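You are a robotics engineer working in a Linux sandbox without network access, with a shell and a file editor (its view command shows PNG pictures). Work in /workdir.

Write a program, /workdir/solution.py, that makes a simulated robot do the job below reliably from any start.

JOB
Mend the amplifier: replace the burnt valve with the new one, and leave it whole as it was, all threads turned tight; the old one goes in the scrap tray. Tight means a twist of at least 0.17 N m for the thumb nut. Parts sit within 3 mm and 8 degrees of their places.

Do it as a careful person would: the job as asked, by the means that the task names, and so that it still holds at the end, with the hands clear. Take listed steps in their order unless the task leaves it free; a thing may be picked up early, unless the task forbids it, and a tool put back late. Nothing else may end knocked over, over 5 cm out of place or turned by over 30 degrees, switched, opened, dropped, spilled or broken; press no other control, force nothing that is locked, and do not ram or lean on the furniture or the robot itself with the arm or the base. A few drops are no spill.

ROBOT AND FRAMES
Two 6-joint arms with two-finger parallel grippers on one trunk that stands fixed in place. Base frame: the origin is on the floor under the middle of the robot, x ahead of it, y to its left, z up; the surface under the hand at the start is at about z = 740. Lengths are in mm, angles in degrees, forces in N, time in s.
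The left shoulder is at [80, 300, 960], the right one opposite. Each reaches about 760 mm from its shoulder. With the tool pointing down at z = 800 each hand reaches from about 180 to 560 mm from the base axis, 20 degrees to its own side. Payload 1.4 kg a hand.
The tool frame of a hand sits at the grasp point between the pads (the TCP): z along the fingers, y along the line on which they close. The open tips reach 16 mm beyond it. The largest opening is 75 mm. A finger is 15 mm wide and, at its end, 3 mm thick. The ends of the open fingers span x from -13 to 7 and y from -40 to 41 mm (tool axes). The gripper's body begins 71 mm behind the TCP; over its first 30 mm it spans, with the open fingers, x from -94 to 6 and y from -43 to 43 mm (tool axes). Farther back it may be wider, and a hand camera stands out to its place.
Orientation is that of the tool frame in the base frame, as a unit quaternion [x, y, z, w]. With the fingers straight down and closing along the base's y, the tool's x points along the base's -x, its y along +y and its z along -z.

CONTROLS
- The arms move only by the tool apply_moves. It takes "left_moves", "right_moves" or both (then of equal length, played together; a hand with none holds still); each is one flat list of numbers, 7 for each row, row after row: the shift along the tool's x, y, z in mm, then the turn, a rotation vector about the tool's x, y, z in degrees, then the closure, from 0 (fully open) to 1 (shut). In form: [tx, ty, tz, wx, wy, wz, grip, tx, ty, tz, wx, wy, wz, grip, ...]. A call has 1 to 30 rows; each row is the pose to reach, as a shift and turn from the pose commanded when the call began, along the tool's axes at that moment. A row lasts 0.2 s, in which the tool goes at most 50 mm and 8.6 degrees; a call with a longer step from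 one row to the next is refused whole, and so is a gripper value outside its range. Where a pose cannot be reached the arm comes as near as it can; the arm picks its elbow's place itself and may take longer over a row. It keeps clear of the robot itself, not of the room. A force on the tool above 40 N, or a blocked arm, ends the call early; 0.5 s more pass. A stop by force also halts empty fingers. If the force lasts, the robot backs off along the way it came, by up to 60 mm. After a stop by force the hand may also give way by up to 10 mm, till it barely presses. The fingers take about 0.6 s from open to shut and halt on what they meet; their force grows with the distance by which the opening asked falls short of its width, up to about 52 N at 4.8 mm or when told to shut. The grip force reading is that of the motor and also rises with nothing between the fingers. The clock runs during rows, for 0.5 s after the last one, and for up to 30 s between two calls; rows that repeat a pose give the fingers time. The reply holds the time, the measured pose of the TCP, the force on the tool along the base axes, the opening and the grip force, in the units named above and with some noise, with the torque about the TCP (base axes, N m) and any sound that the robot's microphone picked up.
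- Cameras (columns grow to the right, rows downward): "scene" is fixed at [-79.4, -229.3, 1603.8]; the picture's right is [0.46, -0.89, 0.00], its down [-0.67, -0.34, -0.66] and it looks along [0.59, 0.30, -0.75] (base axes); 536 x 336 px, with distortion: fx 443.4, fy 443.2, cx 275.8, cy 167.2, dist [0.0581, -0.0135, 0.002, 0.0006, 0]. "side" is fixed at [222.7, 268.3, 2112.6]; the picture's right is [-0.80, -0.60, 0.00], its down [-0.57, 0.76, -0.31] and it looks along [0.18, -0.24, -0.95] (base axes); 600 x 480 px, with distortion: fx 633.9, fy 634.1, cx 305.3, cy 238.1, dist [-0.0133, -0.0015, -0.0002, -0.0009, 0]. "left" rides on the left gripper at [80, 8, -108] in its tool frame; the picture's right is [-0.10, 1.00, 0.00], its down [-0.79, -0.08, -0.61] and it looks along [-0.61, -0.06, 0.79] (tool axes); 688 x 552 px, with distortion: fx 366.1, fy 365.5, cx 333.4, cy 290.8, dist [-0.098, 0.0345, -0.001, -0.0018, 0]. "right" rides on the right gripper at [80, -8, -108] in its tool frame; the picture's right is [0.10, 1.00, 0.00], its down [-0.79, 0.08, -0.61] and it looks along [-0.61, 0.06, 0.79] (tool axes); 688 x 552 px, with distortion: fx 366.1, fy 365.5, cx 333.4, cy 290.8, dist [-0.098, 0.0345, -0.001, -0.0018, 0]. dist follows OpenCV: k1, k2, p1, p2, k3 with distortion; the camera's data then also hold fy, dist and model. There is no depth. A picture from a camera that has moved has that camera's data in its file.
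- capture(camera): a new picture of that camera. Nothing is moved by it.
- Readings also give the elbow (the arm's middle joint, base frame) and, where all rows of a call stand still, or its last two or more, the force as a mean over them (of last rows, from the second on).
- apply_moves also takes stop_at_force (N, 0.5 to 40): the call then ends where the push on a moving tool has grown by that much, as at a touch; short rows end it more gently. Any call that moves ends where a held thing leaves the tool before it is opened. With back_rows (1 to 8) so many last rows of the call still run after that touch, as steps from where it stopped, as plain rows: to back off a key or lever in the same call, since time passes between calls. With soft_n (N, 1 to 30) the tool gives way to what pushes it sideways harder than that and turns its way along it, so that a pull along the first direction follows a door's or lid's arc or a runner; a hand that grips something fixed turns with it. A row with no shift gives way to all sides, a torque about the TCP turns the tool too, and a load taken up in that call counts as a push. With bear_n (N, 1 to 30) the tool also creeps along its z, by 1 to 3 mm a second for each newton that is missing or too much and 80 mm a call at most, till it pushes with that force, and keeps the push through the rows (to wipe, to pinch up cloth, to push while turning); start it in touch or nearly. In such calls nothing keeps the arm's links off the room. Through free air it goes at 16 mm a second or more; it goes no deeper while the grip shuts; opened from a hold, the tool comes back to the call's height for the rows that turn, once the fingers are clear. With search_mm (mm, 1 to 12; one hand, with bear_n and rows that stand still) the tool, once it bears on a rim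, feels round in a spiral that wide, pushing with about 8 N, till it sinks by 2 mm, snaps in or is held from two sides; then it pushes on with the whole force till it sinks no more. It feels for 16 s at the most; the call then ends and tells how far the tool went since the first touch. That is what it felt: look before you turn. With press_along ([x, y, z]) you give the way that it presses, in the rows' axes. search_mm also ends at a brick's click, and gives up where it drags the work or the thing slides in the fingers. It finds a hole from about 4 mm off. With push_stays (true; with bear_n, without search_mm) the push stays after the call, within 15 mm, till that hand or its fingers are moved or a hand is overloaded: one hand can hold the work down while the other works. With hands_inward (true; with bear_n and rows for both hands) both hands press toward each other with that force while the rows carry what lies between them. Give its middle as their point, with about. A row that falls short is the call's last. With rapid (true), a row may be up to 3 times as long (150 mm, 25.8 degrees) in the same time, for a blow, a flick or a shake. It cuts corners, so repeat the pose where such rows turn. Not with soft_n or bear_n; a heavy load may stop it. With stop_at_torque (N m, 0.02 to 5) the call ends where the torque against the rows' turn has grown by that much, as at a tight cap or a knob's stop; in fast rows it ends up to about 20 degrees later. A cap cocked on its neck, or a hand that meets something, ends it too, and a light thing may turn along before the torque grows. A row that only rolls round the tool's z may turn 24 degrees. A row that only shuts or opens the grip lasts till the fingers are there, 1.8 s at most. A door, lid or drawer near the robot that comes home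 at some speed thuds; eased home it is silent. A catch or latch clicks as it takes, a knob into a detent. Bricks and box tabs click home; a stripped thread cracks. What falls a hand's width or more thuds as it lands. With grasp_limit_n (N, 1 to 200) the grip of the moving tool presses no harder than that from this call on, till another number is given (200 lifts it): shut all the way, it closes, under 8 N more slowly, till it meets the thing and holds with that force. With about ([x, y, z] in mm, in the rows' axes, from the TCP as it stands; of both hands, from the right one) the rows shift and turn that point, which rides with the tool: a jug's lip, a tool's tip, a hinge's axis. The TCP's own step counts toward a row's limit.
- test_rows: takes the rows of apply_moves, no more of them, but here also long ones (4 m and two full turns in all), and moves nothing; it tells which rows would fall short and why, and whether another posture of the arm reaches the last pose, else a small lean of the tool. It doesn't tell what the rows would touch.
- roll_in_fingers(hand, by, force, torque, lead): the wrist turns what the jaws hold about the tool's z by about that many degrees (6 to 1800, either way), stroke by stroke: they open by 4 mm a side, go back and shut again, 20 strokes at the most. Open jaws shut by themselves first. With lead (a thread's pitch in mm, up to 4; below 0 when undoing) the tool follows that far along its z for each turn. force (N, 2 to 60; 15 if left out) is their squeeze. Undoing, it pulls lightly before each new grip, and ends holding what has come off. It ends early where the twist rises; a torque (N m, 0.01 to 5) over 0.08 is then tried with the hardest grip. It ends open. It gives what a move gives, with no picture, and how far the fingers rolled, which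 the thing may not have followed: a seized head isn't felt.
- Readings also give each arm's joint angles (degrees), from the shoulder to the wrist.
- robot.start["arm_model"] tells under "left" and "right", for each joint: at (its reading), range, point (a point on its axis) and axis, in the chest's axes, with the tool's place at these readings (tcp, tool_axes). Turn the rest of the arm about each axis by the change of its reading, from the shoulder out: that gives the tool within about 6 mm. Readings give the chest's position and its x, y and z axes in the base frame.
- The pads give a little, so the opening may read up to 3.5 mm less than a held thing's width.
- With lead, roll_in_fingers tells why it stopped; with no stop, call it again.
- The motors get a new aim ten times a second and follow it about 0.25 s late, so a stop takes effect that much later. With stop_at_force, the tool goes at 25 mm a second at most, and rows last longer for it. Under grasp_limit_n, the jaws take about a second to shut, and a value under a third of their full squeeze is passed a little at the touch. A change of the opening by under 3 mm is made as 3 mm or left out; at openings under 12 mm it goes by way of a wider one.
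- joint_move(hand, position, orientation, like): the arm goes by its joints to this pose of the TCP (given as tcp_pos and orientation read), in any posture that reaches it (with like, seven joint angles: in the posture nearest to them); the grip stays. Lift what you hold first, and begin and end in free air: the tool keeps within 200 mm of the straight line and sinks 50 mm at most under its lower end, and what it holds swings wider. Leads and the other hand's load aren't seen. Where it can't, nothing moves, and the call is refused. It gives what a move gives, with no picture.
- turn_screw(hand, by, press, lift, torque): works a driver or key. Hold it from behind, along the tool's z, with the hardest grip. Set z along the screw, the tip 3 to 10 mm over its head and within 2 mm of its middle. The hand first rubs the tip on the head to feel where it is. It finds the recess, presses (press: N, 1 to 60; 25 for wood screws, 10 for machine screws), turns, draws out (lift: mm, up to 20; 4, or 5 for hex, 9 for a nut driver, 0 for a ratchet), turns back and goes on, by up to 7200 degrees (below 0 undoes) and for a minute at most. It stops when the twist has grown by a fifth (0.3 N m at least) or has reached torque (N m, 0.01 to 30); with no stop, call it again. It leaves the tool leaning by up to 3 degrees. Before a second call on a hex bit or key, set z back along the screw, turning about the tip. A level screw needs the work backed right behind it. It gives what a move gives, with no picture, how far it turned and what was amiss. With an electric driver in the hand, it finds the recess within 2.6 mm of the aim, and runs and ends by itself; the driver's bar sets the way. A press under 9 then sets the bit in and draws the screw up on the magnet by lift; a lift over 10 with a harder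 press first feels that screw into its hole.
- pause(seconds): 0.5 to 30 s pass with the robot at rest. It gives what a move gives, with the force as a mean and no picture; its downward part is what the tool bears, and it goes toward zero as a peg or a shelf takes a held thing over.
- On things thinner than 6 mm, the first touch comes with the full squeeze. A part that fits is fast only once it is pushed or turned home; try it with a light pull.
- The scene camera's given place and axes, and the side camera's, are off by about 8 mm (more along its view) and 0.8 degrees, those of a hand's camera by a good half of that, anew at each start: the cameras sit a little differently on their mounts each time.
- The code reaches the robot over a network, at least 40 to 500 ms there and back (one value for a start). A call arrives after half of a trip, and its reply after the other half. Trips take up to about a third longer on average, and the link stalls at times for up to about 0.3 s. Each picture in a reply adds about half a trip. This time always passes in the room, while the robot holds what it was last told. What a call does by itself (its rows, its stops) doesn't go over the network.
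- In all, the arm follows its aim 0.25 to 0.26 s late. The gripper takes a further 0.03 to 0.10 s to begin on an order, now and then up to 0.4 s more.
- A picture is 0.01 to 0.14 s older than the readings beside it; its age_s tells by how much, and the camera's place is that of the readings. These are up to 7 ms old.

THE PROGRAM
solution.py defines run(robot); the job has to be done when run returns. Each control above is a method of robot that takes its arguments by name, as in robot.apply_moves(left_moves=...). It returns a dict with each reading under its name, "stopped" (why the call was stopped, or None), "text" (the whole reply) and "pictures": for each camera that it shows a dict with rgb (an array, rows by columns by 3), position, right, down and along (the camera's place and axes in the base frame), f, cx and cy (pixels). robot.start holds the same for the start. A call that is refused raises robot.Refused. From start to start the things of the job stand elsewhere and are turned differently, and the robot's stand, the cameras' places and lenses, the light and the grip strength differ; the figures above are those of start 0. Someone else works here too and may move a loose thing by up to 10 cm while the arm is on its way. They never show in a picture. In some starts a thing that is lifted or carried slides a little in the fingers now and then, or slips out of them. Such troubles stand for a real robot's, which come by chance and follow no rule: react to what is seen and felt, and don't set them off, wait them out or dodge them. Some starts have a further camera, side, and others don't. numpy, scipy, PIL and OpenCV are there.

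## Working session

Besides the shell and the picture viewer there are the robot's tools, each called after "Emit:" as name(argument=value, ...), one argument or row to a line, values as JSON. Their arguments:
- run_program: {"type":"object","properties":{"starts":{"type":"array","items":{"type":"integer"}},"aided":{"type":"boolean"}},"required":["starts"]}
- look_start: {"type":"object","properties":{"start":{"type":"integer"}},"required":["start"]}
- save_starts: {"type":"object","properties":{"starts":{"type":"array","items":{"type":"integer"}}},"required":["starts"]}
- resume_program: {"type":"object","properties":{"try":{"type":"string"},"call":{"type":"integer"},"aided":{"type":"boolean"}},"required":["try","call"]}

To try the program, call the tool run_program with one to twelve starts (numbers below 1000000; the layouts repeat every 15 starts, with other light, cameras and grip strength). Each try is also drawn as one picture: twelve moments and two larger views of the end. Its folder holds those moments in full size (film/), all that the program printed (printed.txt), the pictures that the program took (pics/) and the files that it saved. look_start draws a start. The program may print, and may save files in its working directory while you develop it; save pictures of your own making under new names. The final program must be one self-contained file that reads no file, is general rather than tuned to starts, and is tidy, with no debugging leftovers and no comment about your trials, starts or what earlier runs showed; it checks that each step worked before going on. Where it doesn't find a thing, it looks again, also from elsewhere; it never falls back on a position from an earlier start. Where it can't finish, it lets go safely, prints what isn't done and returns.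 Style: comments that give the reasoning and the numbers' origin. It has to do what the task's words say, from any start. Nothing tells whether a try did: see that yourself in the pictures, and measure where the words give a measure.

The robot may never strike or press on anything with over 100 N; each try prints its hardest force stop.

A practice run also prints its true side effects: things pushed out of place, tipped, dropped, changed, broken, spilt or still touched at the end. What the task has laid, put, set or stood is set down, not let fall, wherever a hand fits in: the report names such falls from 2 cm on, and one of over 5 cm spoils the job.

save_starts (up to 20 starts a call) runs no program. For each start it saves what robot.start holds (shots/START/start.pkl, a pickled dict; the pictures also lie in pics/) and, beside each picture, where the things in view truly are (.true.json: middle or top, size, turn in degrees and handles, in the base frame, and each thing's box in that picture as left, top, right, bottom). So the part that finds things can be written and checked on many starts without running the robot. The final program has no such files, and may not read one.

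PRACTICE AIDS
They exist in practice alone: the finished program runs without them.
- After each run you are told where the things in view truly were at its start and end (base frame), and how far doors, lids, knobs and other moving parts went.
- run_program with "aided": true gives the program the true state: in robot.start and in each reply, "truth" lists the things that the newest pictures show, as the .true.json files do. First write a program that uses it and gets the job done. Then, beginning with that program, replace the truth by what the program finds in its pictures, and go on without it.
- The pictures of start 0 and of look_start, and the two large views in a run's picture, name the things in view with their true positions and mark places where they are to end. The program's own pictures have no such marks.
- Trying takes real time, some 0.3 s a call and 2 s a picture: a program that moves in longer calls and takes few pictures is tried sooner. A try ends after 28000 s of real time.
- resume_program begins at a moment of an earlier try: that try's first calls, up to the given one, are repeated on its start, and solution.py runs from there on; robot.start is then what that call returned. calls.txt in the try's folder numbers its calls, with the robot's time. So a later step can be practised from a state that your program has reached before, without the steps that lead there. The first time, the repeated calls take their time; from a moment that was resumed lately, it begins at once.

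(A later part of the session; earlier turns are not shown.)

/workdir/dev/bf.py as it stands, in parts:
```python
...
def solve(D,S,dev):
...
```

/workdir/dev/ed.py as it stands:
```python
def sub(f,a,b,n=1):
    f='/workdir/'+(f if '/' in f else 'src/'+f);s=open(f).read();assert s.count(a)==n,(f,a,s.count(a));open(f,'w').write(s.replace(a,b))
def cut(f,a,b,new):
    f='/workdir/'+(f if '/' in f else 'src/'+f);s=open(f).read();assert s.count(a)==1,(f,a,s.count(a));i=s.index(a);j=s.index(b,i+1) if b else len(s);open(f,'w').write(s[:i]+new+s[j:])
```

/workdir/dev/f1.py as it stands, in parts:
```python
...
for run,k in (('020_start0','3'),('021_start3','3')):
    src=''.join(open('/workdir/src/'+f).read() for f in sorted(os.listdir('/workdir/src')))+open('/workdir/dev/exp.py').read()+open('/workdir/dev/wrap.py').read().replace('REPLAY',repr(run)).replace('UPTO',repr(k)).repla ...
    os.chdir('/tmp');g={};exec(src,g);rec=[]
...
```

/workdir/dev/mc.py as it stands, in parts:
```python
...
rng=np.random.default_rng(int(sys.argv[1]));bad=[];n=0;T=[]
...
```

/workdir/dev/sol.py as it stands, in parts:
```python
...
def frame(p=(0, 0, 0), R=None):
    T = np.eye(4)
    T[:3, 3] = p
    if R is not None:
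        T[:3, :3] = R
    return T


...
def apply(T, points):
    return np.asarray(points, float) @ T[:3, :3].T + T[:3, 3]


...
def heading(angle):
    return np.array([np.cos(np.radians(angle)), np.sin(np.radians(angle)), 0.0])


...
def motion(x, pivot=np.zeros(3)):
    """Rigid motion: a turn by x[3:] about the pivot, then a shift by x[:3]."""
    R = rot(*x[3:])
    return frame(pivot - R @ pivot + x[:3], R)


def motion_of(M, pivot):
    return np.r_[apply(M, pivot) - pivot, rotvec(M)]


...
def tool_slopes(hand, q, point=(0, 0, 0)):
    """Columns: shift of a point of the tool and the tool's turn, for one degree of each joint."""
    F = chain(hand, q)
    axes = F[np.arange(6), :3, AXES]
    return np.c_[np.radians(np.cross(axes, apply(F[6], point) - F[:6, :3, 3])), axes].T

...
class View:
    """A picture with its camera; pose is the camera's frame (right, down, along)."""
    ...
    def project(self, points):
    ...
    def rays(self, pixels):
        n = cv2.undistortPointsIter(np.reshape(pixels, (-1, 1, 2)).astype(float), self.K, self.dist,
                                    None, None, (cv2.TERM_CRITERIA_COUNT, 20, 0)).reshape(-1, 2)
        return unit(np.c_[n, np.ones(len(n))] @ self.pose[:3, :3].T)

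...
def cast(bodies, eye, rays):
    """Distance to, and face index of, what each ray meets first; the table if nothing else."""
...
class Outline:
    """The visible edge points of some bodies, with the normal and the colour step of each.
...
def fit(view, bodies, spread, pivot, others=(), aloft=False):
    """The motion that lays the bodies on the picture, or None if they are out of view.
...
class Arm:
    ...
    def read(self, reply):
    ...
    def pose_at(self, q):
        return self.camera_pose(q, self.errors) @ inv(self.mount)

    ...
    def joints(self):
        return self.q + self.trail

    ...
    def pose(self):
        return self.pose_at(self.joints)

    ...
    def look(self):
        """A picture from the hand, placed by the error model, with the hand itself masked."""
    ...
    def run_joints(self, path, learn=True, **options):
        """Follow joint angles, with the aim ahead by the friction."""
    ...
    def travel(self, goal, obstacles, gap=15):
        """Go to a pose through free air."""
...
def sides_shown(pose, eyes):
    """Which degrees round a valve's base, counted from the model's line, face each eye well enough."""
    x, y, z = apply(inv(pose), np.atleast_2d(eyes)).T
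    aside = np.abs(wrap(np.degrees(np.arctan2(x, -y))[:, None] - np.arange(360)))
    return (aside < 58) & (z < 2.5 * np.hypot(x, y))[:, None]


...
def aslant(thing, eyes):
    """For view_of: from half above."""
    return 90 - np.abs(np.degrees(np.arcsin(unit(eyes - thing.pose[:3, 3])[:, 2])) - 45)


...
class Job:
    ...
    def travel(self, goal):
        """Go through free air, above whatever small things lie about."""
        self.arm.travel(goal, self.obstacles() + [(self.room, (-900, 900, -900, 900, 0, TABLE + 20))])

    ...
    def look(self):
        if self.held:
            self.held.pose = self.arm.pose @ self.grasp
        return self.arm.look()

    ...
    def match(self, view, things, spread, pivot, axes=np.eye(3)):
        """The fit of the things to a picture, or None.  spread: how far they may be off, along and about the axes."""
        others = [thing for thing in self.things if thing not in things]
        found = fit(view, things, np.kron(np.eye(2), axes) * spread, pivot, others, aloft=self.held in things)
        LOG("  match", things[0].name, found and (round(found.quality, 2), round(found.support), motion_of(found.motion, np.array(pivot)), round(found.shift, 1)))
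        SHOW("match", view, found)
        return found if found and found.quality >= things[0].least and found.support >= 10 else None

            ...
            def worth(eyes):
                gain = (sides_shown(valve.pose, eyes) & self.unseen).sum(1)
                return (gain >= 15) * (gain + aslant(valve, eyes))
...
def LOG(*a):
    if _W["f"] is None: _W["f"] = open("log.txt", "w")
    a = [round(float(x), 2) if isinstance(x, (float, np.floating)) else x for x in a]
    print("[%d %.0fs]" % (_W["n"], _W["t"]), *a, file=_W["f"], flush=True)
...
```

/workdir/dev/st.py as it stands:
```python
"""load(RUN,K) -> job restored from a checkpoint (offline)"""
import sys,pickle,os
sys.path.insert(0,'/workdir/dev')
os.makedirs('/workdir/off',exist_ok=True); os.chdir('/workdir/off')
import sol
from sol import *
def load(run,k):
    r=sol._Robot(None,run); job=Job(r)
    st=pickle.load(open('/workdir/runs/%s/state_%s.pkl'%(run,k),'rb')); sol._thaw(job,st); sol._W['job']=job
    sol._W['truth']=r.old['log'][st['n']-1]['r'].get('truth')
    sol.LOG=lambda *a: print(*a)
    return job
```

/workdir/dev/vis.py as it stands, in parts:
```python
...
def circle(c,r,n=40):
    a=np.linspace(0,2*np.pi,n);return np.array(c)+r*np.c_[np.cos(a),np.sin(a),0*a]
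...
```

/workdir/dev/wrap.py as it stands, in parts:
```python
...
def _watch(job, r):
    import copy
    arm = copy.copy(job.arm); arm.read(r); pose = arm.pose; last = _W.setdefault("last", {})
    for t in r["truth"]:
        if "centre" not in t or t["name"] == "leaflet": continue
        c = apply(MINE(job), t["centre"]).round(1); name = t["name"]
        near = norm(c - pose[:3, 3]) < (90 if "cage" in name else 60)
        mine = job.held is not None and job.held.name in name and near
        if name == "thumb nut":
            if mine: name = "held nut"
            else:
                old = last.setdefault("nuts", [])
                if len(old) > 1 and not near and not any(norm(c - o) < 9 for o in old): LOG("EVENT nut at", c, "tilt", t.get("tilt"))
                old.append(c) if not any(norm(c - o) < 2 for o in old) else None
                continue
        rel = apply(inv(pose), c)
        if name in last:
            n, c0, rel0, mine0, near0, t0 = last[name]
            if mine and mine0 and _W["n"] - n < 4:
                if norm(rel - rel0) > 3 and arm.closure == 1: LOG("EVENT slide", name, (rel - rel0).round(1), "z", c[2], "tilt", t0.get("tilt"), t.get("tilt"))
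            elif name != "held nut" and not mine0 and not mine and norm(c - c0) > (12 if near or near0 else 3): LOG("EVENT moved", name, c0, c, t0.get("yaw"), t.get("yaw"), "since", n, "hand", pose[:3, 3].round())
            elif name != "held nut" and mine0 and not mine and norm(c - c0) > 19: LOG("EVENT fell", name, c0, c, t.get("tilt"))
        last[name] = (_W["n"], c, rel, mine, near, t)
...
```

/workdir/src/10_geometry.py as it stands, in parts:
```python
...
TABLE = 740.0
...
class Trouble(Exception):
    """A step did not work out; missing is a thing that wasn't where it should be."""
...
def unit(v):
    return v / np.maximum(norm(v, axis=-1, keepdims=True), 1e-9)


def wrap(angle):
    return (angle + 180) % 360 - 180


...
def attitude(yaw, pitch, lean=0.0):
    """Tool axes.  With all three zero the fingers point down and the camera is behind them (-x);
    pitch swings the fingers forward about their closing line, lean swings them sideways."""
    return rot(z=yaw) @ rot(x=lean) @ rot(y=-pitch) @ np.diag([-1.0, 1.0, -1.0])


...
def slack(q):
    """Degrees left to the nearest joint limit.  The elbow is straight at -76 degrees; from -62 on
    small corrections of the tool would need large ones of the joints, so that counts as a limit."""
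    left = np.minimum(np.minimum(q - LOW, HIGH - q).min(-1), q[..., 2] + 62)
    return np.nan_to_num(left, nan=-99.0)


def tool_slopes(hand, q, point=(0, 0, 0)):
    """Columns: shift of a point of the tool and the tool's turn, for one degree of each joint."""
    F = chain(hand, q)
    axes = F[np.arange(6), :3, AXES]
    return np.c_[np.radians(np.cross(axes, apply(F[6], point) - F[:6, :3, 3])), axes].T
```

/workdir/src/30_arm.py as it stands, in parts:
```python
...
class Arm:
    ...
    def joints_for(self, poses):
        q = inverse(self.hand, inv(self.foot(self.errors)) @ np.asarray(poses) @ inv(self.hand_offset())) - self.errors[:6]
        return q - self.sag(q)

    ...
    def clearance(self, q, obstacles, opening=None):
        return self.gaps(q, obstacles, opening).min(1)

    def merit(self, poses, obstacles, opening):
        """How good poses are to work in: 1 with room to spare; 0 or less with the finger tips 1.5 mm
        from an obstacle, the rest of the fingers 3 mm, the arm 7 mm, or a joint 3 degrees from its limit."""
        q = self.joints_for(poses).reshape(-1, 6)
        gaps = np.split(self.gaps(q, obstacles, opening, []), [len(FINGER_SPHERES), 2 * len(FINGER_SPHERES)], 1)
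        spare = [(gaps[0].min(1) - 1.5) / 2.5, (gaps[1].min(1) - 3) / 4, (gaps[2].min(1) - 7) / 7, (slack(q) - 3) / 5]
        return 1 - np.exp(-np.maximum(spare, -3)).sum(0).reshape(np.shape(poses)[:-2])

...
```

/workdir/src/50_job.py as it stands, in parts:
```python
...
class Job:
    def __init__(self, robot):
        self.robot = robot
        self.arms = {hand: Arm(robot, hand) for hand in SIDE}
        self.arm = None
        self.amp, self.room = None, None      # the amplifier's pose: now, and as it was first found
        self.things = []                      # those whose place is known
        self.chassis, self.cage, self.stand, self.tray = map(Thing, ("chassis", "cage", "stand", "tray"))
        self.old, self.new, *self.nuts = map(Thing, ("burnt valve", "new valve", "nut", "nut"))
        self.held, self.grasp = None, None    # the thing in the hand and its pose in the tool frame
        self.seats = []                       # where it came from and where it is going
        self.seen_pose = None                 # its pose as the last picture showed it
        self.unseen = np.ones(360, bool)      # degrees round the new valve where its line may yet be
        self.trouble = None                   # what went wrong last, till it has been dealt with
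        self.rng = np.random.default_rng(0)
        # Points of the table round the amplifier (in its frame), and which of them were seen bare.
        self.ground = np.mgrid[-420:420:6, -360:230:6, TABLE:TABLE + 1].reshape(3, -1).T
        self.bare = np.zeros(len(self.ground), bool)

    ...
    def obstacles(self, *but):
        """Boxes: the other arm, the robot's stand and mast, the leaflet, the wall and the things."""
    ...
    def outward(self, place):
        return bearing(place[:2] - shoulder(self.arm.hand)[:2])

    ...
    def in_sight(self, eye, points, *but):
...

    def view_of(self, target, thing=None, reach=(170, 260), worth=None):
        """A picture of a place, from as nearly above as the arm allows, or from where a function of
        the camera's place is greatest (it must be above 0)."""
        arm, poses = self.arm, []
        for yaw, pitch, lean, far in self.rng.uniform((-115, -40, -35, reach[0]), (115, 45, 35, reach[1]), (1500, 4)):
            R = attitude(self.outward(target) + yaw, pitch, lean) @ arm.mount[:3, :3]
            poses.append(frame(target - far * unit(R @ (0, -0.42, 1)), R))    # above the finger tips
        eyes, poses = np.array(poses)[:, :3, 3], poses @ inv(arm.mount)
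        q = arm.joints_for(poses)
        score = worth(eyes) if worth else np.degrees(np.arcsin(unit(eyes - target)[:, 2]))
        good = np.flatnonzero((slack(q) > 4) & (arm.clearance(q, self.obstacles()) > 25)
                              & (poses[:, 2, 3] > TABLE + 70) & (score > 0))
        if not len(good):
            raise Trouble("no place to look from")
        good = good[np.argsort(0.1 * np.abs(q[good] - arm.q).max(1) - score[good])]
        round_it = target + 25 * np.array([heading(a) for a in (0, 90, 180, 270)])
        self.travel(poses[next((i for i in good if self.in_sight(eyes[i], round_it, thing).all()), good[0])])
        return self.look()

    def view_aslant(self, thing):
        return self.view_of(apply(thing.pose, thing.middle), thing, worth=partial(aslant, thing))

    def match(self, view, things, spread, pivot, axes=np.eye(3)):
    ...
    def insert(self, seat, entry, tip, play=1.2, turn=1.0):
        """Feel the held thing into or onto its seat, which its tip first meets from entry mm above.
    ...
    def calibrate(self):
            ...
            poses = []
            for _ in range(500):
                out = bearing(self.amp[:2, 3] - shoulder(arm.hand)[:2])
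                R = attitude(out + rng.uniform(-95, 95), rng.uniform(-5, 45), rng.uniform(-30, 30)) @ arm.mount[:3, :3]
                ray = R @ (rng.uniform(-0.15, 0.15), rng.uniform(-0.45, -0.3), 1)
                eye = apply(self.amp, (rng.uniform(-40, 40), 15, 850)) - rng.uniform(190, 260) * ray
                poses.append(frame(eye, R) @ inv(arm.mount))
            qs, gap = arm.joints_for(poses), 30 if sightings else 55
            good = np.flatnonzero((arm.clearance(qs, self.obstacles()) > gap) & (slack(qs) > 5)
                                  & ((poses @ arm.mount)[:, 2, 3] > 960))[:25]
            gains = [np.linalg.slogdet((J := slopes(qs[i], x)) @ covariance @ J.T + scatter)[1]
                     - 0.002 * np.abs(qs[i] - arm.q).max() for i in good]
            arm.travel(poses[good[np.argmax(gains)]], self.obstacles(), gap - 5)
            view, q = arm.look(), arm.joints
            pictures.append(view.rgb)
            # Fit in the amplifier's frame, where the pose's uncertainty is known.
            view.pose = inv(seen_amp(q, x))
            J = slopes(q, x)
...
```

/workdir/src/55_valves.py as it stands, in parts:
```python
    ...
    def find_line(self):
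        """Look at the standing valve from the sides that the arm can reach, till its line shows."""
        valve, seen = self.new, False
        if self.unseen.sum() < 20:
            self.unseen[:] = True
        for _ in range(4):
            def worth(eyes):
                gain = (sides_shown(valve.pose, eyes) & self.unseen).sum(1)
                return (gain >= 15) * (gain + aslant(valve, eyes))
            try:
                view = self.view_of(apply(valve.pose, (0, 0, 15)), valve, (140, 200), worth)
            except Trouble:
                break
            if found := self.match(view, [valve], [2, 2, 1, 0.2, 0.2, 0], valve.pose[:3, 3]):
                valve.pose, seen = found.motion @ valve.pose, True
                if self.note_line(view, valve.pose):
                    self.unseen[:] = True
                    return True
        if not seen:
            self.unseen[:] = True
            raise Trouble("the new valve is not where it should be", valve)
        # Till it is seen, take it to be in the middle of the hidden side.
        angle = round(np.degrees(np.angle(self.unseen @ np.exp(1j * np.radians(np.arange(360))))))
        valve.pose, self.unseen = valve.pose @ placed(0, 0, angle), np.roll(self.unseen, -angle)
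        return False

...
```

```bash
cd /workdir/dev; cat > t.py <<'E'
from st import *
L=pickle.load(open('/workdir/runs/033_start11/log.pkl','rb'))['log']
L0=pickle.load(open('/workdir/runs/032_start11/log.pkl','rb'))['log']
job=load('032_start11','c31'); arm=job.arm
ims=[]
for i in range(30,46):
    r=(L0 if i==30 else L)[i]['r']
    if 'pictures' not in r or not r['pictures']: arm.read(r); continue
    for r in ([L0[i]['r']] if i==31 else [])+[r]:
        class R: 
            def capture(s,camera): return r
        arm.robot=R(); v=arm.look(); p=r['pictures']['right']
        print(i+1,p['age_s'],motion_of(View(p).pose@inv(arm.reading@arm.given_mount),v.eye))
        if i+1 in (32,34,42,46):
            im=v.rgb[...,::-1].copy()
            for p in v.project(Outline(v,[t for t in job.things if t.name!='tray']).points): cv2.circle(im,tuple(np.int32(p)),1,(0,255,0),-1)
            ims.append(im[:450,:420])
cv2.imwrite('/workdir/v/a.png',np.hstack(ims))
E
python3 t.py
```

```text
32 0.039 [-0.6  -0.87 -1.17 -0.14  0.16 -0.09]
32 0.037 [-0.6  -0.98 -1.07 -0.14  0.14 -0.04]
34 0.03 [ 0.23 -0.31  0.   -0.04  0.07  0.03]
36 0.049 [-0.23 -0.79 -0.58 -0.02  0.03  0.08]
38 0.046 [ 0.11 -0.82  0.13  0.08  0.08  0.04]
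40 0.035 [-0.07 -0.71 -0.03  0.09 -0.01 -0.04]
42 0.041 [-0.61 -0.74 -1.1  -0.12  0.34 -0.02]
44 0.038 [ 0.26 -0.08  0.26  0.08 -0.37 -0.01]
46 0.05 [-0.04 -0.51  1.15 -0.03  0.06  0.08]
```

View /workdir/v/a.png

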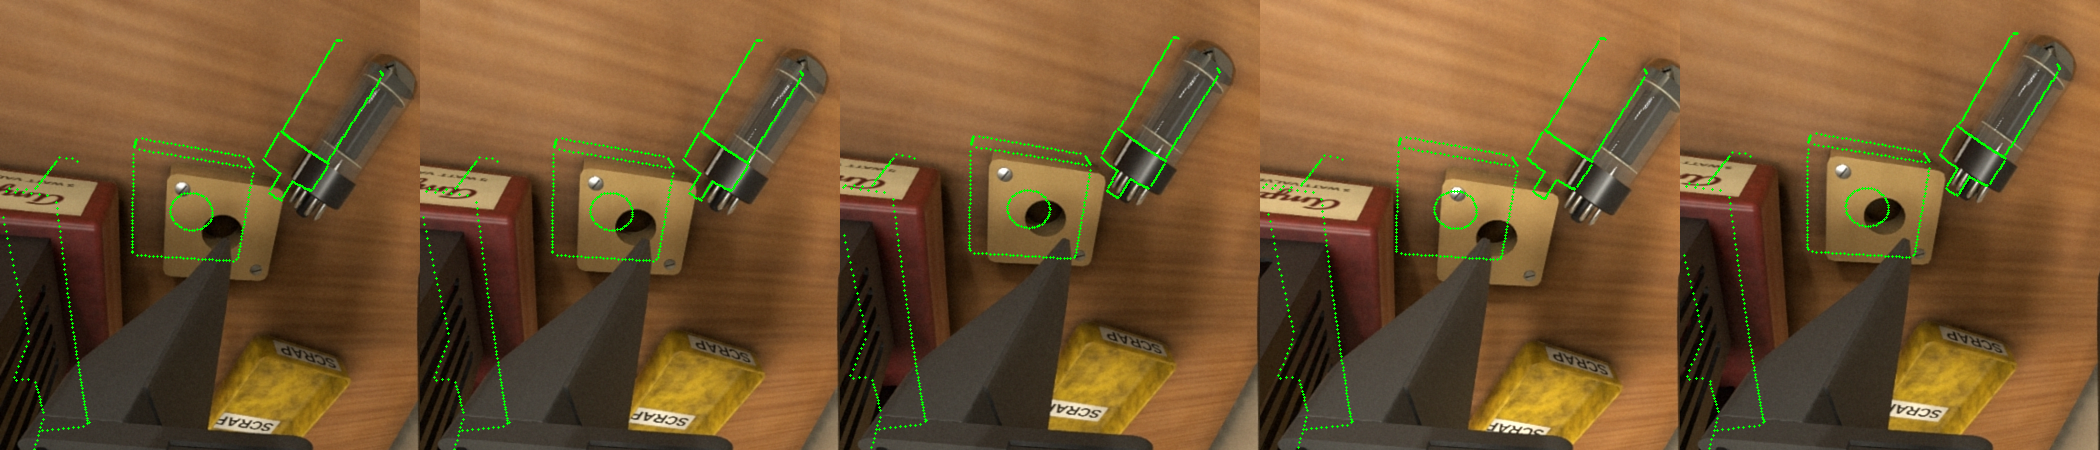

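```bash
cd /workdir/dev; cat > t.py <<'E'
from st import *
from scipy.optimize import least_squares
L=pickle.load(open('/workdir/runs/033_start11/log.pkl','rb'))['log']
L0=pickle.load(open('/workdir/runs/032_start11/log.pkl','rb'))['log']
job=load('032_start11','c31'); arm=job.arm
V={};Q={}
for i in range(30,46):
    r=(L0 if i==30 else L)[i]['r']
    if 'pictures' not in r or not r['pictures']: arm.read(r); continue
    for k,r in enumerate([r]+([L0[i]['r']] if i==31 else [])):
        class R: 
            def capture(s,camera): return r
        arm.robot=R(); V[i+1+k]=arm.look(); Q[i+1+k]=arm.joints.copy()
a=V[40]; ga=cv2.cvtColor(a.rgb,cv2.COLOR_RGB2GRAY)
pts=cv2.goodFeaturesToTrack(ga,300,0.01,6,mask=(cv2.dilate(a.hidden,np.ones((31,31),np.uint8))==0).astype(np.uint8))
d,f=cast([t for t in job.things],a.eye,a.rays(pts)); X=a.eye+a.rays(pts)*d[:,None]
for k,b in V.items():
    gb=cv2.cvtColor(b.rgb,cv2.COLOR_RGB2GRAY)
    p1,s,e=cv2.calcOpticalFlowPyrLK(ga,gb,pts,b.project(X).astype(np.float32).reshape(-1,1,2),winSize=(15,15),maxLevel=4,flags=cv2.OPTFLOW_USE_INITIAL_FLOW)
    ok=(s[:,0]==1)&(e[:,0]<6); P0=b.pose.copy()
    def res(x):
        b.pose=motion(x,P0[:3,3])@P0; return (b.project(X[ok])-p1[ok,0]).ravel()
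    x=least_squares(res,np.zeros(6),loss='cauchy').x; J=tool_slopes('right',Q[k],arm.mount[:3,3])
    print(k,ok.sum(),np.median(np.abs(res(x))).round(2),x,np.linalg.solve(J,x)); b.pose=P0
E
python3 t.py
```

```text
32 58 0.4 [-7.   -5.34 -2.72  0.26  0.54  0.2 ] [-0.21 -4.58  9.81 -4.83  0.6  -0.18]
33 1 0.0 [-0.85 -0.12 -0.09 -0.16  2.31 -1.68] [-0.2   0.05  0.46  1.28  0.23  1.75]
34 49 0.33 [-6.29 -4.11  0.53  0.43 -0.35  0.11] [-0.11 -5.1   9.94 -5.33  0.3  -0.1 ]
36 48 0.39 [-3.99 -2.81  0.64  0.28  0.47  0.17] [-0.11 -2.09  4.19 -1.79  0.53 -0.12]
38 46 0.2 [-2.   -0.96  0.46  0.11 -0.11  0.06] [ 0.   -1.13  2.09 -1.1   0.07 -0.04]
40 109 0.0 [0. 0. 0. 0. 0. 0.] [ 0. -0. -0.  0.  0. -0.]
42 7 0.11 [-7.17 -4.2  -7.88 -0.83  2.72 -0.36] [-0.14 -2.06  6.19 -1.4   0.35  0.4 ]
44 14 0.74 [ -9.06 -11.72  -2.9    2.81  -1.52   0.12] [ -0.88 -11.4   23.85 -15.06   2.09  -0.02]
46 51 0.23 [-5.42 -4.15  0.46  0.33 -0.11  0.1 ] [-0.16 -4.12  8.06 -4.16  0.33 -0.13]
```

```bash
cd /workdir/dev; cat > t.py <<'E'
import re,glob,pickle,numpy as np
rows=[]
for d in sorted(glob.glob('/workdir/runs/03[012]*')):
    try: L=pickle.load(open(d+'/log.pkl','rb'))['log']
    except Exception: continue
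    txt=open(d+'/log.txt').read()
    hand='left' if int(d.split('start')[1])%15 in (3,4,5,12) else 'right'
    last=None;Q={}
    for i,e in enumerate(L):
        last=e['r'].get(hand+'_joint angles',last); Q[i+1]=last
    held=set(int(m) for m in re.findall(r'\[(\d+) \d+s\] +truth',txt))
    for m in re.finditer(r'\[(\d+) \d+s\] +match ([a-z ]+) \(([\d.]+), (\d+), array\(\[([^\]]*)\]',txt.replace('np.float64','')):
        n=int(m[1]); v=np.array([float(x) for x in m[5].split(',')]); j=Q[n]
        if n in held and m[2] not in('stand','chassis'): continue
        yaw=np.radians(j[0]*(1 if hand=='right' else -1))
        rows.append((j[3]-90,j[1],v[0]*np.cos(yaw)+v[1]*np.sin(yaw),v[2],float(m[3]),d[-11:],n,m[2]))
    del L
rows.sort()
for r in rows[:28]: print(*[round(x,2) if isinstance(x,float) else x for x in r])
a=np.array([r[:3] for r in rows if r[4]>0.2])
for lo in range(-45,60,10):
    s=a[(a[:,0]>=lo)&(a[:,0]<lo+10),2]; print(lo,len(s),s.mean().round(2),s.std().round(2))
E
python3 t.py
```

```text
-57.4 64.4 3.56 0.2 0.26 /032_start0 325 new valve
-56.4 66.8 -16.13 -0.74 0.23 032_start11 39 new valve
-54.5 74.4 0.07 0.33 0.29 /031_start6 271 new valve
-52.7 51.1 0.06 0.13 0.28 /031_start3 59 nut
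-52.7 51.1 0.31 1.18 0.48 /031_start3 59 cage
-52.2 53.4 1.21 0.12 0.46 /030_start5 192 nut
-51.6 50.5 0.82 0.46 0.42 /030_start5 100 cage
-51.6 61.4 1.15 0.22 0.27 /032_start8 294 new valve
-51.3 73.3 0.07 -0.08 0.36 /032_start0 321 new valve
-51.1 49.3 -3.05 0.05 0.42 /031_start6 542 cage
-51.1 49.3 0.67 -0.38 0.47 /031_start6 542 nut
-51.1 50.2 0.1 0.23 0.27 /032_start3 64 nut
-51.1 50.2 0.49 0.18 0.54 /032_start3 64 cage
-50.6 50.1 -0.1 0.17 0.51 /031_start6 135 nut
-50.6 50.1 0.24 0.43 0.51 /031_start6 135 cage
-50.1 59.8 2.32 0.18 0.27 /032_start8 314 new valve
-48.1 48.3 -0.07 0.15 0.4 /032_start0 197 nut
-48.1 48.3 0.79 -0.11 0.46 /032_start0 197 cage
-48.1 48.9 -0.12 -0.07 0.37 /032_start1 183 nut
-48.1 48.9 1.44 -0.32 0.45 /032_start1 183 cage
-47.1 48.5 -0.13 -0.0 0.45 /031_start1 177 nut
-47.1 48.5 0.29 0.88 0.45 /031_start1 177 cage
-46.9 76.2 -1.83 0.21 0.33 /031_start6 53 new valve
-46.6 51.7 1.24 0.82 0.45 /030_start4 169 nut
-45.9 47.1 -0.03 0.29 0.37 /032_start8 170 nut
-45.9 47.1 1.99 0.41 0.4 /032_start8 170 cage
-45.8 51.2 -1.6 -0.05 0.39 /031_start6 416 nut
-45.7 47.1 0.88 0.59 0.53 /030_start0 172 cage
-45 24 -0.12 1.62
-35 19 0.17 1.41
-25 36 -0.29 1.45
-15 24 -0.46 1.59
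-5 20 -0.28 1.11
5 38 0.06 0.95
15 26 0.12 0.78
25 10 0.36 0.49
35 3 -0.03 0.38
45 12 0.43 1.35
55 10 0.3 0.7
```

```bash
cd /workdir; cat > dev/exp.py <<'E'

def _exp(self):
    arm=self.arm
    self.travel(arm.pose_at(np.array([26.6,50,-35,58,11,62.])))
    for up,dip in ((0,0),(10,0),(10,-15)):
        for el in (-35,-43,-49,-53,-57,-61):
            sh=66.1-0.49*(el+55.2)-up
            arm.run_joints([np.array([26.6,sh,el,66.3+dip-sh-el,11.1,62.])]); arm.read(self.robot.pause(seconds=2)); self.look()
            LOG("shot",arm.q)
Job.stand_valve=_exp
E
EXP=1 python3 build.py 032_start11,032_start1 3 4
```

```text
resume 032_start11 call 30
resume 032_start1 call 31
```

Emit:
resume_program(
  try="032_start11",
  call=30,
)

```text
start 11: the program ran to its end; ended at 153 s after 55 calls; force stops 0; side effects: none; picture: runs/034_start11/film.png
truly, at the start (base frame, mm): valve cage middle [425.0, -170.0, 860.0], turned -135.0 degrees; preamp valve middle [467.0, -128.0, 821.0], turned -135.0 degrees; new valve middle [537.0, 53.0, 755.0], turned 32.0 degrees; rectifier valve middle [383.0, -213.0, 826.0], turned -135.0 degrees; thumb nut middle [496.0, -99.0, 897.0], turned -135.0 degrees; thumb nut middle [354.0, -242.0, 897.0], turned -135.0 degrees; burnt valve middle [425.0, -170.0, 831.0], turned -135.0 degrees; amp scrap top [684.0, -104.0, 744.0], turned -156.0 degrees; amplifier chassis middle [448.0, -193.0, 822.0], turned -135.0 degrees; amplifier tone knob middle [352.0, -180.0, 775.0], turned to -135.0 degrees (shut -135.0, open 135.0); red bar magnet middle [319.0, -401.0, 752.0], turned -135.0 degrees; blue bar magnet middle [349.0, -431.0, 752.0], turned -135.0 degrees; brass base plate middle [270.0, -352.0, 760.0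], turned -135.0 degrees; amplifier volume knob middle [386.0, -146.0, 775.0], turned to -135.0 degrees (shut -135.0, open 135.0); bass pickup cover middle [395.0, -482.0, 750.0], turned -135.0 degrees; cream bobbin middle [163.0, -441.0, 746.0], turned -135.0 degrees
truly, at the end (base frame, mm): valve cage middle [425.0, -170.0, 860.0], turned -135.0 degrees; preamp valve middle [467.0, -128.0, 821.0], turned -135.0 degrees; new valve middle [537.0, 53.0, 755.0], turned 32.0 degrees; rectifier valve middle [383.0, -213.0, 826.0], turned -135.0 degrees; thumb nut middle [496.0, -99.0, 897.0], turned -135.0 degrees; thumb nut middle [354.0, -242.0, 897.0], turned -135.0 degrees; burnt valve middle [425.0, -170.0, 831.0], turned -135.0 degrees; amp scrap top [684.0, -104.0, 744.0], turned -156.0 degrees; scrap tray middle [684.0, -104.0, 753.0], turned -156.0 degrees; amplifier chassis middle [448.0, -193.0, 822.0], turned -135.0 degrees; amplifier volume knob middle [386.0, -146.0, 775.0], turned to -135.0 degrees (shut -135.0, open 135.0); amplifier tone knob middle [352.0, -180.0, 775.0], turned to -135.0 degrees (shut -135.0, open 135.0); leaflet middle [731.0, -369.0, 873.0], turned -133.0 degrees
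truly, parts that move: amplifier tone knob turns from -135 (shut) to 135 (open) degrees: -135 at the start, -135 to -135 on the way, -135 at the end; amplifier volume knob turns from -135 (shut) to 135 (open) degrees: -135 at the start, -135 to -135 on the way, -135 at the end
The amplifier is mended.
```

Emit:
resume_program(
  try="032_start1",
  call=31,
)

```text
start 1: the program ran to its end; ended at 174 s after 56 calls; force stops 0; side effects: none; picture: runs/035_start1/film.png
truly, at the start (base frame, mm): valve cage middle [425.0, -170.0, 860.0], turned -135.0 degrees; preamp valve middle [467.0, -128.0, 821.0], turned -135.0 degrees; new valve middle [393.0, -86.0, 755.0], turned 156.0 degrees; rectifier valve middle [383.0, -213.0, 826.0], turned -135.0 degrees; thumb nut middle [496.0, -99.0, 897.0], turned -135.0 degrees; thumb nut middle [354.0, -242.0, 897.0], turned -135.0 degrees; burnt valve middle [425.0, -170.0, 831.0], turned -135.0 degrees; amp scrap top [657.0, -69.0, 744.0], turned -112.0 degrees; amplifier chassis middle [448.0, -193.0, 822.0], turned -135.0 degrees; amplifier tone knob middle [352.0, -180.0, 775.0], turned to -135.0 degrees (shut -135.0, open 135.0); red bar magnet middle [319.0, -401.0, 752.0], turned -135.0 degrees; amplifier volume knob middle [386.0, -146.0, 775.0], turned to -135.0 degrees (shut -135.0, open 135.0); brass base plate middle [270.0, -352.0, 760.0], turned -135.0 degrees; blue bar magnet middle [349.0, -431.0, 752.0], turned -135.0 degrees; bass pickup cover middle [395.0, -482.0, 750.0], turned -135.0 degrees; leaflet middle [710.0, -330.0, 873.0], turned -141.0 degrees
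truly, at the end (base frame, mm): valve cage middle [425.0, -170.0, 860.0], turned -135.0 degrees; preamp valve middle [467.0, -128.0, 821.0], turned -135.0 degrees; new valve middle [393.0, -86.0, 755.0], turned 156.0 degrees; rectifier valve middle [383.0, -213.0, 826.0], turned -135.0 degrees; thumb nut middle [496.0, -99.0, 897.0], turned -135.0 degrees; thumb nut middle [354.0, -242.0, 897.0], turned -135.0 degrees; burnt valve middle [425.0, -170.0, 831.0], turned -135.0 degrees; amp scrap top [657.0, -69.0, 744.0], turned -112.0 degrees; scrap tray middle [657.0, -69.0, 753.0], turned -112.0 degrees; amplifier chassis middle [448.0, -193.0, 822.0], turned -135.0 degrees; amplifier volume knob middle [386.0, -146.0, 775.0], turned to -135.0 degrees (shut -135.0, open 135.0); amplifier tone knob middle [352.0, -180.0, 775.0], turned to -135.0 degrees (shut -135.0, open 135.0); leaflet middle [710.0, -330.0, 873.0], turned -141.0 degrees
truly, parts that move: amplifier tone knob turns from -135 (shut) to 135 (open) degrees: -135 at the start, -135 to -135 on the way, -135 at the end; amplifier volume knob turns from -135 (shut) to 135 (open) degrees: -135 at the start, -135 to -135 on the way, -135 at the end
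The amplifier is mended.
```

```bash
cd /workdir/dev; cat > t.py <<'E'
from st import *
for run,old,n in (('034_start11','032_start11',30),('035_start1','032_start1',31)):
    L=pickle.load(open('/workdir/runs/%s/log.pkl'%run,'rb'))['log']
    job=load(old,3); arm=job.arm; print(run,arm.errors)
    S=job.stand; S0=S.pose.copy()
    for i in range(n,len(L)):
        r=L[i]['r']
        if 'pictures' not in r or not r['pictures']: arm.read(r); continue
        class R: 
            def capture(s,camera): return r
        arm.robot=R(); v=arm.look(); best=None; out=heading(arm.q[0])
        for k in range(-6,31,6):
            S.pose=frame(k*out)@S0
            for it in range(2):
                f=fit(v,[S],[4,4,.5,0.1,0.1,1],apply(S.pose,(0,0,760)),[job.chassis,job.cage])
                if f: S.pose=f.motion@S.pose
            if f and (best is None or f.support>best[0]): best=round(f.support),round(f.quality,2),apply(S.pose,(0,0,760))-apply(S0,(0,0,760))
        print(i+1,arm.q.round(),best, best and round(best[2]@out,1))
E
python3 t.py
```

```text
034_start11 [-0.    0.12 -0.07  6.2   1.05  0.57  0.   -0.   -7.12 -0.4  -0.6  -0.   -3.51  3.24  2.32  0.17  0.04  0.01]
34 [ 27.  56. -35.  45.  11.  62.] (81, 0.47, array([1.26, 0.7 , 0.64])) 1.4
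37 [ 27.  60. -43.  49.  11.  62.] (81, 0.45, array([2.13, 1.68, 0.63])) 2.7
40 [ 27.  62. -47.  51.  11.  62.] (72, 0.39, array([3.58, 2.  , 0.71])) 4.1
43 [ 27.  65. -53.  54.  11.  62.] (55, 0.31, array([6.6 , 2.72, 0.53])) 7.1
46 [ 27.  66. -56.  56.  11.  62.] (62, 0.34, array([9.47, 3.92, 0.56])) 10.2
49 [ 27.  68. -59.  57.  11.  62.] (53, 0.29, array([13.15,  5.29,  0.21])) 14.1
52 [ 27.  47. -35.  55.  11.  62.] (72, 0.38, array([1.89, 0.09, 0.37])) 1.7
55 [ 27.  51. -44.  60.  11.  62.] (87, 0.52, array([1.74, 0.78, 0.44])) 1.9
58 [ 26.  54. -50.  63.  11.  62.] (77, 0.46, array([3.57, 1.21, 0.39])) 3.7
61 [ 27.  56. -54.  65.  11.  62.] (72, 0.43, array([5.65, 2.06, 0.38])) 6.0
64 [ 27.  56. -56.  66.  11.  62.] (67, 0.4, array([7.01, 2.82, 0.41])) 7.5
67 [ 26.  59. -61.  69.  11.  62.] (58, 0.35, array([13.1 ,  5.08,  0.35])) 14.0
70 [ 26.  47. -35.  40.  11.  62.] (66, 0.39, array([1.15, 0.47, 0.45])) 1.2
73 [ 26.  50. -44.  44.  11.  62.] (79, 0.47, array([0.98, 1.44, 0.5 ])) 1.5
76 [ 26.  53. -49.  47.  11.  62.] (75, 0.46, array([2.23, 2.02, 0.43])) 2.9
79 [ 27.  54. -52.  48.  11.  62.] (69, 0.44, array([3.29, 2.31, 0.38])) 4.0
82 [ 27.  56. -56.  51.  11.  62.] (60, 0.37, array([6.32, 3.88, 0.4 ])) 7.4
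85 [ 27.  59. -61.  54.  11.  62.] (46, 0.27, array([12.34,  5.7 ,  0.34])) 13.6
035_start1 [ 0.    0.06  0.25 -1.66  0.91 -4.93  0.    0.    1.76 -0.19 -0.33  0.   -2.93  3.73 -1.67  0.23  0.19 -0.15]
36 [ 26.  57. -36.  46.  11.  62.] (64, 0.38, array([-0.4 ,  0.58,  0.3 ])) -0.1
39 [ 26.  60. -43.  49.  11.  62.] (71, 0.38, array([-0.09,  0.73,  0.68])) 0.2
42 [ 26.  63. -50.  53.  11.  62.] (78, 0.39, array([-0.37,  1.  ,  0.78])) 0.1
45 [ 26.  64. -51.  53.  11.  62.] (86, 0.43, array([-0.13,  1.02,  0.8 ])) 0.3
48 [ 26.  67. -57.  56.  11.  62.] (84, 0.42, array([-0.08,  1.18,  0.83])) 0.5
51 [ 26.  69. -60.  58.  11.  62.] (92, 0.46, array([0.15, 1.37, 0.8 ])) 0.7
54 [ 26.  45. -35.  54.  11.  62.] (80, 0.41, array([-1.29,  1.86,  0.39])) -0.3
57 [ 26.  51. -44.  60.  11.  62.] (70, 0.35, array([-0.61,  2.  ,  0.41])) 0.3
60 [ 27.  53. -49.  62.  11.  62.] (75, 0.38, array([-0.36,  2.  ,  0.43])) 0.6
63 [ 27.  55. -52.  64.  11.  62.] (74, 0.37, array([-0.44,  1.88,  0.38])) 0.4
66 [ 27.  56. -55.  65.  11.  62.] (74, 0.37, array([-0.12,  1.81,  0.33])) 0.7
69 [ 27.  59. -61.  68.  11.  62.] (75, 0.38, array([-0.08,  1.67,  0.39])) 0.7
72 [ 27.  47. -35.  40.  11.  62.] (68, 0.45, array([0.08, 1.27, 0.33])) 0.6
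75 [ 27.  50. -43.  44.  11.  62.] (52, 0.43, array([0.68, 1.35, 0.23])) 1.2
78 [ 27.  53. -49.  47.  11.  62.] (42, 0.43, array([0.51, 1.13, 0.17])) 1.0
81 [ 27.  55. -54.  50.  11.  62.] (38, 0.44, array([0.6 , 1.12, 0.03])) 1.0
84 [ 27.  57. -58.  52.  11.  62.] (35, 0.43, array([0.75, 1.28, 0.02])) 1.2
87 [ 27.  59. -62.  54.  11.  62.] (32, 0.43, array([ 0.87,  1.29, -0.05])) 1.4
```

```bash
cd /workdir
python3 - <<'E'
import sys; sys.path.insert(0,'/workdir/dev')
from ed import *
sub('src/10_geometry.py','''def tool_slopes(''','''def strain(q):
    """0 to 1 as the arm stretches out.  The hand truly lies up to 15 mm beyond where it is read, so
    from an elbow of -42 degrees on the arm may be at its end unawares, and then falls short."""
    return np.clip(np.nan_to_num(-42 - q[..., 2]) / 15, 0, 1)


def tool_slopes(''')
sub('src/30_arm.py','''        return 1 - np.exp(-np.maximum(spare, -3)).sum(0).reshape(np.shape(poses)[:-2])''',
'''        return (1 - np.exp(-np.maximum(spare, -3)).sum(0) - 0.3 * strain(q)).reshape(np.shape(poses)[:-2])''')
cut('src/50_job.py','    def view_of(','    def view_aslant(','''    def view_of(self, target, thing=None, reach=(170, 260), worth=None):
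        """A picture of a place, if possible from within reach, and from as nearly above as the arm
        allows or from where a function of the camera's place is greatest (it must be above 0)."""
        arm, poses = self.arm, []
        tries = self.rng.uniform((-115, -40, -35, reach[0]), (115, 45, 35, reach[1] + 120), (2500, 4))
        for yaw, pitch, lean, far in tries:
            R = attitude(self.outward(target) + yaw, pitch, lean) @ arm.mount[:3, :3]
            poses.append(frame(target - far * unit(R @ (0, -0.42, 1)), R))    # above the finger tips
        eyes, poses = np.array(poses)[:, :3, 3], poses @ inv(arm.mount)
        q = arm.joints_for(poses)
        score = worth(eyes) if worth else np.degrees(np.arcsin(unit(eyes - target)[:, 2]))
        good = np.flatnonzero((slack(q) > 4) & (arm.clearance(q, self.obstacles()) > 20)
                              & (poses[:, 2, 3] > TABLE + 70) & (score > 0))
        if not len(good):
            raise Trouble("no place to look from")
        cost = 0.1 * np.abs(q - arm.q).max(1) + 0.4 * np.maximum(tries[:, 3] - reach[1], 0) + 100 * strain(q) - score
        good = good[np.argsort(cost[good])]
        round_it = target + 25 * np.array([heading(a) for a in (0, 90, 180, 270)])
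        self.travel(poses[next((i for i in good if self.in_sight(eyes[i], round_it, thing).all()), good[0])])
        return self.look()

''')
sub('src/50_job.py','np.mgrid[-420:420:6, -360:230:6, TABLE:TABLE + 1]','np.mgrid[-396:420:6, -303:200:6, TABLE:TABLE + 1]')
sub('src/50_job.py','''(slack(qs) > 5)
''','''(slack(qs) > 5) & (strain(qs) == 0)
''')
sub('dev/wrap.py','''        if name == "thumb nut":
''','''        if name == "thumb nut":
            mine = mine and norm(c - pose[:3, 3]) < 25
''')
E
grep -n "def sub" -A12 dev/ed.py | head -30; cat dev/mc.py | head -50
```

```text
1:def sub(f,a,b,n=1):
2-    f='/workdir/'+(f if '/' in f else 'src/'+f);s=open(f).read();assert s.count(a)==n,(f,a,s.count(a));open(f,'w').write(s.replace(a,b))
3-def cut(f,a,b,new):
4-    f='/workdir/'+(f if '/' in f else 'src/'+f);s=open(f).read();assert s.count(a)==1,(f,a,s.count(a));i=s.index(a);j=s.index(b,i+1) if b else len(s);open(f,'w').write(s[:i]+new+s[j:])
"""planning success for random places of the lying valve"""
import sys,os,pickle,time;sys.path.insert(0,'/workdir/dev');os.chdir('/workdir/off');import sol
from lay import *
sol.LOG=lambda*a:0
class Got(Exception): pass
rng=np.random.default_rng(int(sys.argv[1]));bad=[];n=0;T=[]
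for s in map(int,sys.argv[2:]):
    job,th=layout(s);job.room=job.amp;job.bare[:]=(job.ground[:,0]<140)&(job.ground[:,1]<100)&(job.ground[:,1]>-260)&(job.ground[:,0]>-330);v=job.new;p0=apply(v.pose,v.middle)
    job.note_bare=lambda v:0;job.view_of=lambda*a,**k:0;job.rise=lambda*a:0;job.check_grasp=lambda:0
    def pick(t,h,f): job.grasp=inv(h)
    job.pick=pick;job.set_down=lambda p:setattr(v,'pose',lying(*apply(p,v.middle)[:2],bearing(p[:2,2])))
    for k in range(5):
        while True:
            pose=v.pose if k==0 else lying(*(p0+heading(rng.uniform(0,360))*rng.uniform(30,100))[:2],rng.uniform(0,360))
            if k==0 or v.room(pose[None],job.obstacles(v))[0]>0: break
        v.pose=pose;t=time.time();res='never'
        try:
            for i in range(4):
                if job.upending_hold()[0]>.3: res=i;break
                job.lay_out_valve()
        except Trouble as e: res=str(e)[:8]
        T.append(res)
        if not isinstance(res,int): print(s,k,res,apply(inv(job.amp),apply(pose,v.middle))[:2].round(),round(wrap(bearing(pose[:2,2])-bearing(job.amp[:2,0]))),apply(pose,v.middle)[:2].round(),round(time.time()-t))
print(T)
```

```bash
cd /workdir; python3 - <<'E'
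import sys; sys.path.insert(0,'/workdir/dev')
from ed import *
sub('src/55_valves.py','''        valve, seen = self.new, False
''','''        valve, seen = self.new, None
''')
sub('src/55_valves.py','''                break
            if found := self.match(view, [valve], [2, 2, 1''','''                break
            seen = bool(seen)
            if found := self.match(view, [valve], [2, 2, 1''')
sub('src/55_valves.py','''        if not seen:
''','''        if seen is False:
''')
E
python3 build.py; cd dev; cat > t.py <<'E'
from st import *
import traceback,time
for run in ('032_start3','032_start7','032_start1','032_start11'):
    job=load(run,8); v=job.new
    def worth(eyes):
        gain = (sides_shown(v.pose, eyes) & job.unseen).sum(1)
        return (gain >= 15) * (gain + aslant(v, eyes))
    def tr(p): 
        e=(p@job.arm.mount)[:3,3]; print(job.arm.joints_for(p),norm(e-apply(v.pose,(0,0,15))),e[2]); job.unseen&=~sides_shown(v.pose,e)[0]
    job.travel=tr; job.look=lambda:0
    t=time.time()
    for k in range(4):
        try: job.view_of(apply(v.pose, (0, 0, 15)), v, (140, 200), worth)
        except Trouble as e: print(e);break
    print(run,job.unseen.sum(),time.time()-t)
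E
python3 t.py; python3 mc.py 1 0 3 7 11
```

```text
[ 11.48  15.85  22.58  34.23 -26.38  56.17] 211.18325328473907 918.2177516979448
[ -9.98   6.53  36.3   25.84  32.13 -85.12] 212.76500116946775 915.1636696647627
[ -4.17  36.48 -19.51  80.47  -3.01  99.4 ] 254.96927117856723 1009.1988131368246
[  0.48  33.91  -9.27  69.59  16.8  -94.21] 221.6034980251119 968.5191043392721
032_start3 19 1.1777927875518799
[ 41.5   32.43  12.42   4.07 -13.43 -41.62] 215.00973311344083 916.042729607257
[ 37.37  39.93 -12.15  46.74 -26.92 111.21] 225.64004684286465 940.748065435565
[  30.47   55.85  -44.71   72.46   13.72 -113.63] 221.32732447421108 977.0112632690089
[ 27.95  57.34 -50.44  76.27  -7.77 106.8 ] 235.67046443594256 991.6795904798626
032_start7 57 0.8032927513122559
[ 38.22  41.1  -10.16  40.45 -33.45  97.59] 210.87861930311018 908.5270293473524
[ 26.71  43.33 -21.16  47.56  16.22 -57.02] 226.8991698673737 948.1651516733322
[ 32.23  43.21 -20.29  53.3    6.7  -96.08] 223.65579965148638 979.9069840107761
no place to look from
032_start1 113 0.7474656105041504
[ 38.49  38.98 -13.29  41.69 -28.33  86.6 ] 215.4015063562776 926.1364276317842
[ 22.91  53.1  -40.42  56.59  25.56 -47.02] 220.41786932318698 934.2071325980569
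[ 43.99  54.98 -39.17  66.89 -39.56 109.8 ] 209.90739096350504 901.08282553739
[ 30.71  47.91 -31.99  59.2   14.54 -99.36] 214.90712786525398 963.0358204276788
032_start11 81 0.804863452911377
[1, 1, 0, 0, 1, 0, 0, 0, 1, 1, 1, 1, 1, 1, 0, 1, 1, 0, 1, 1]
```

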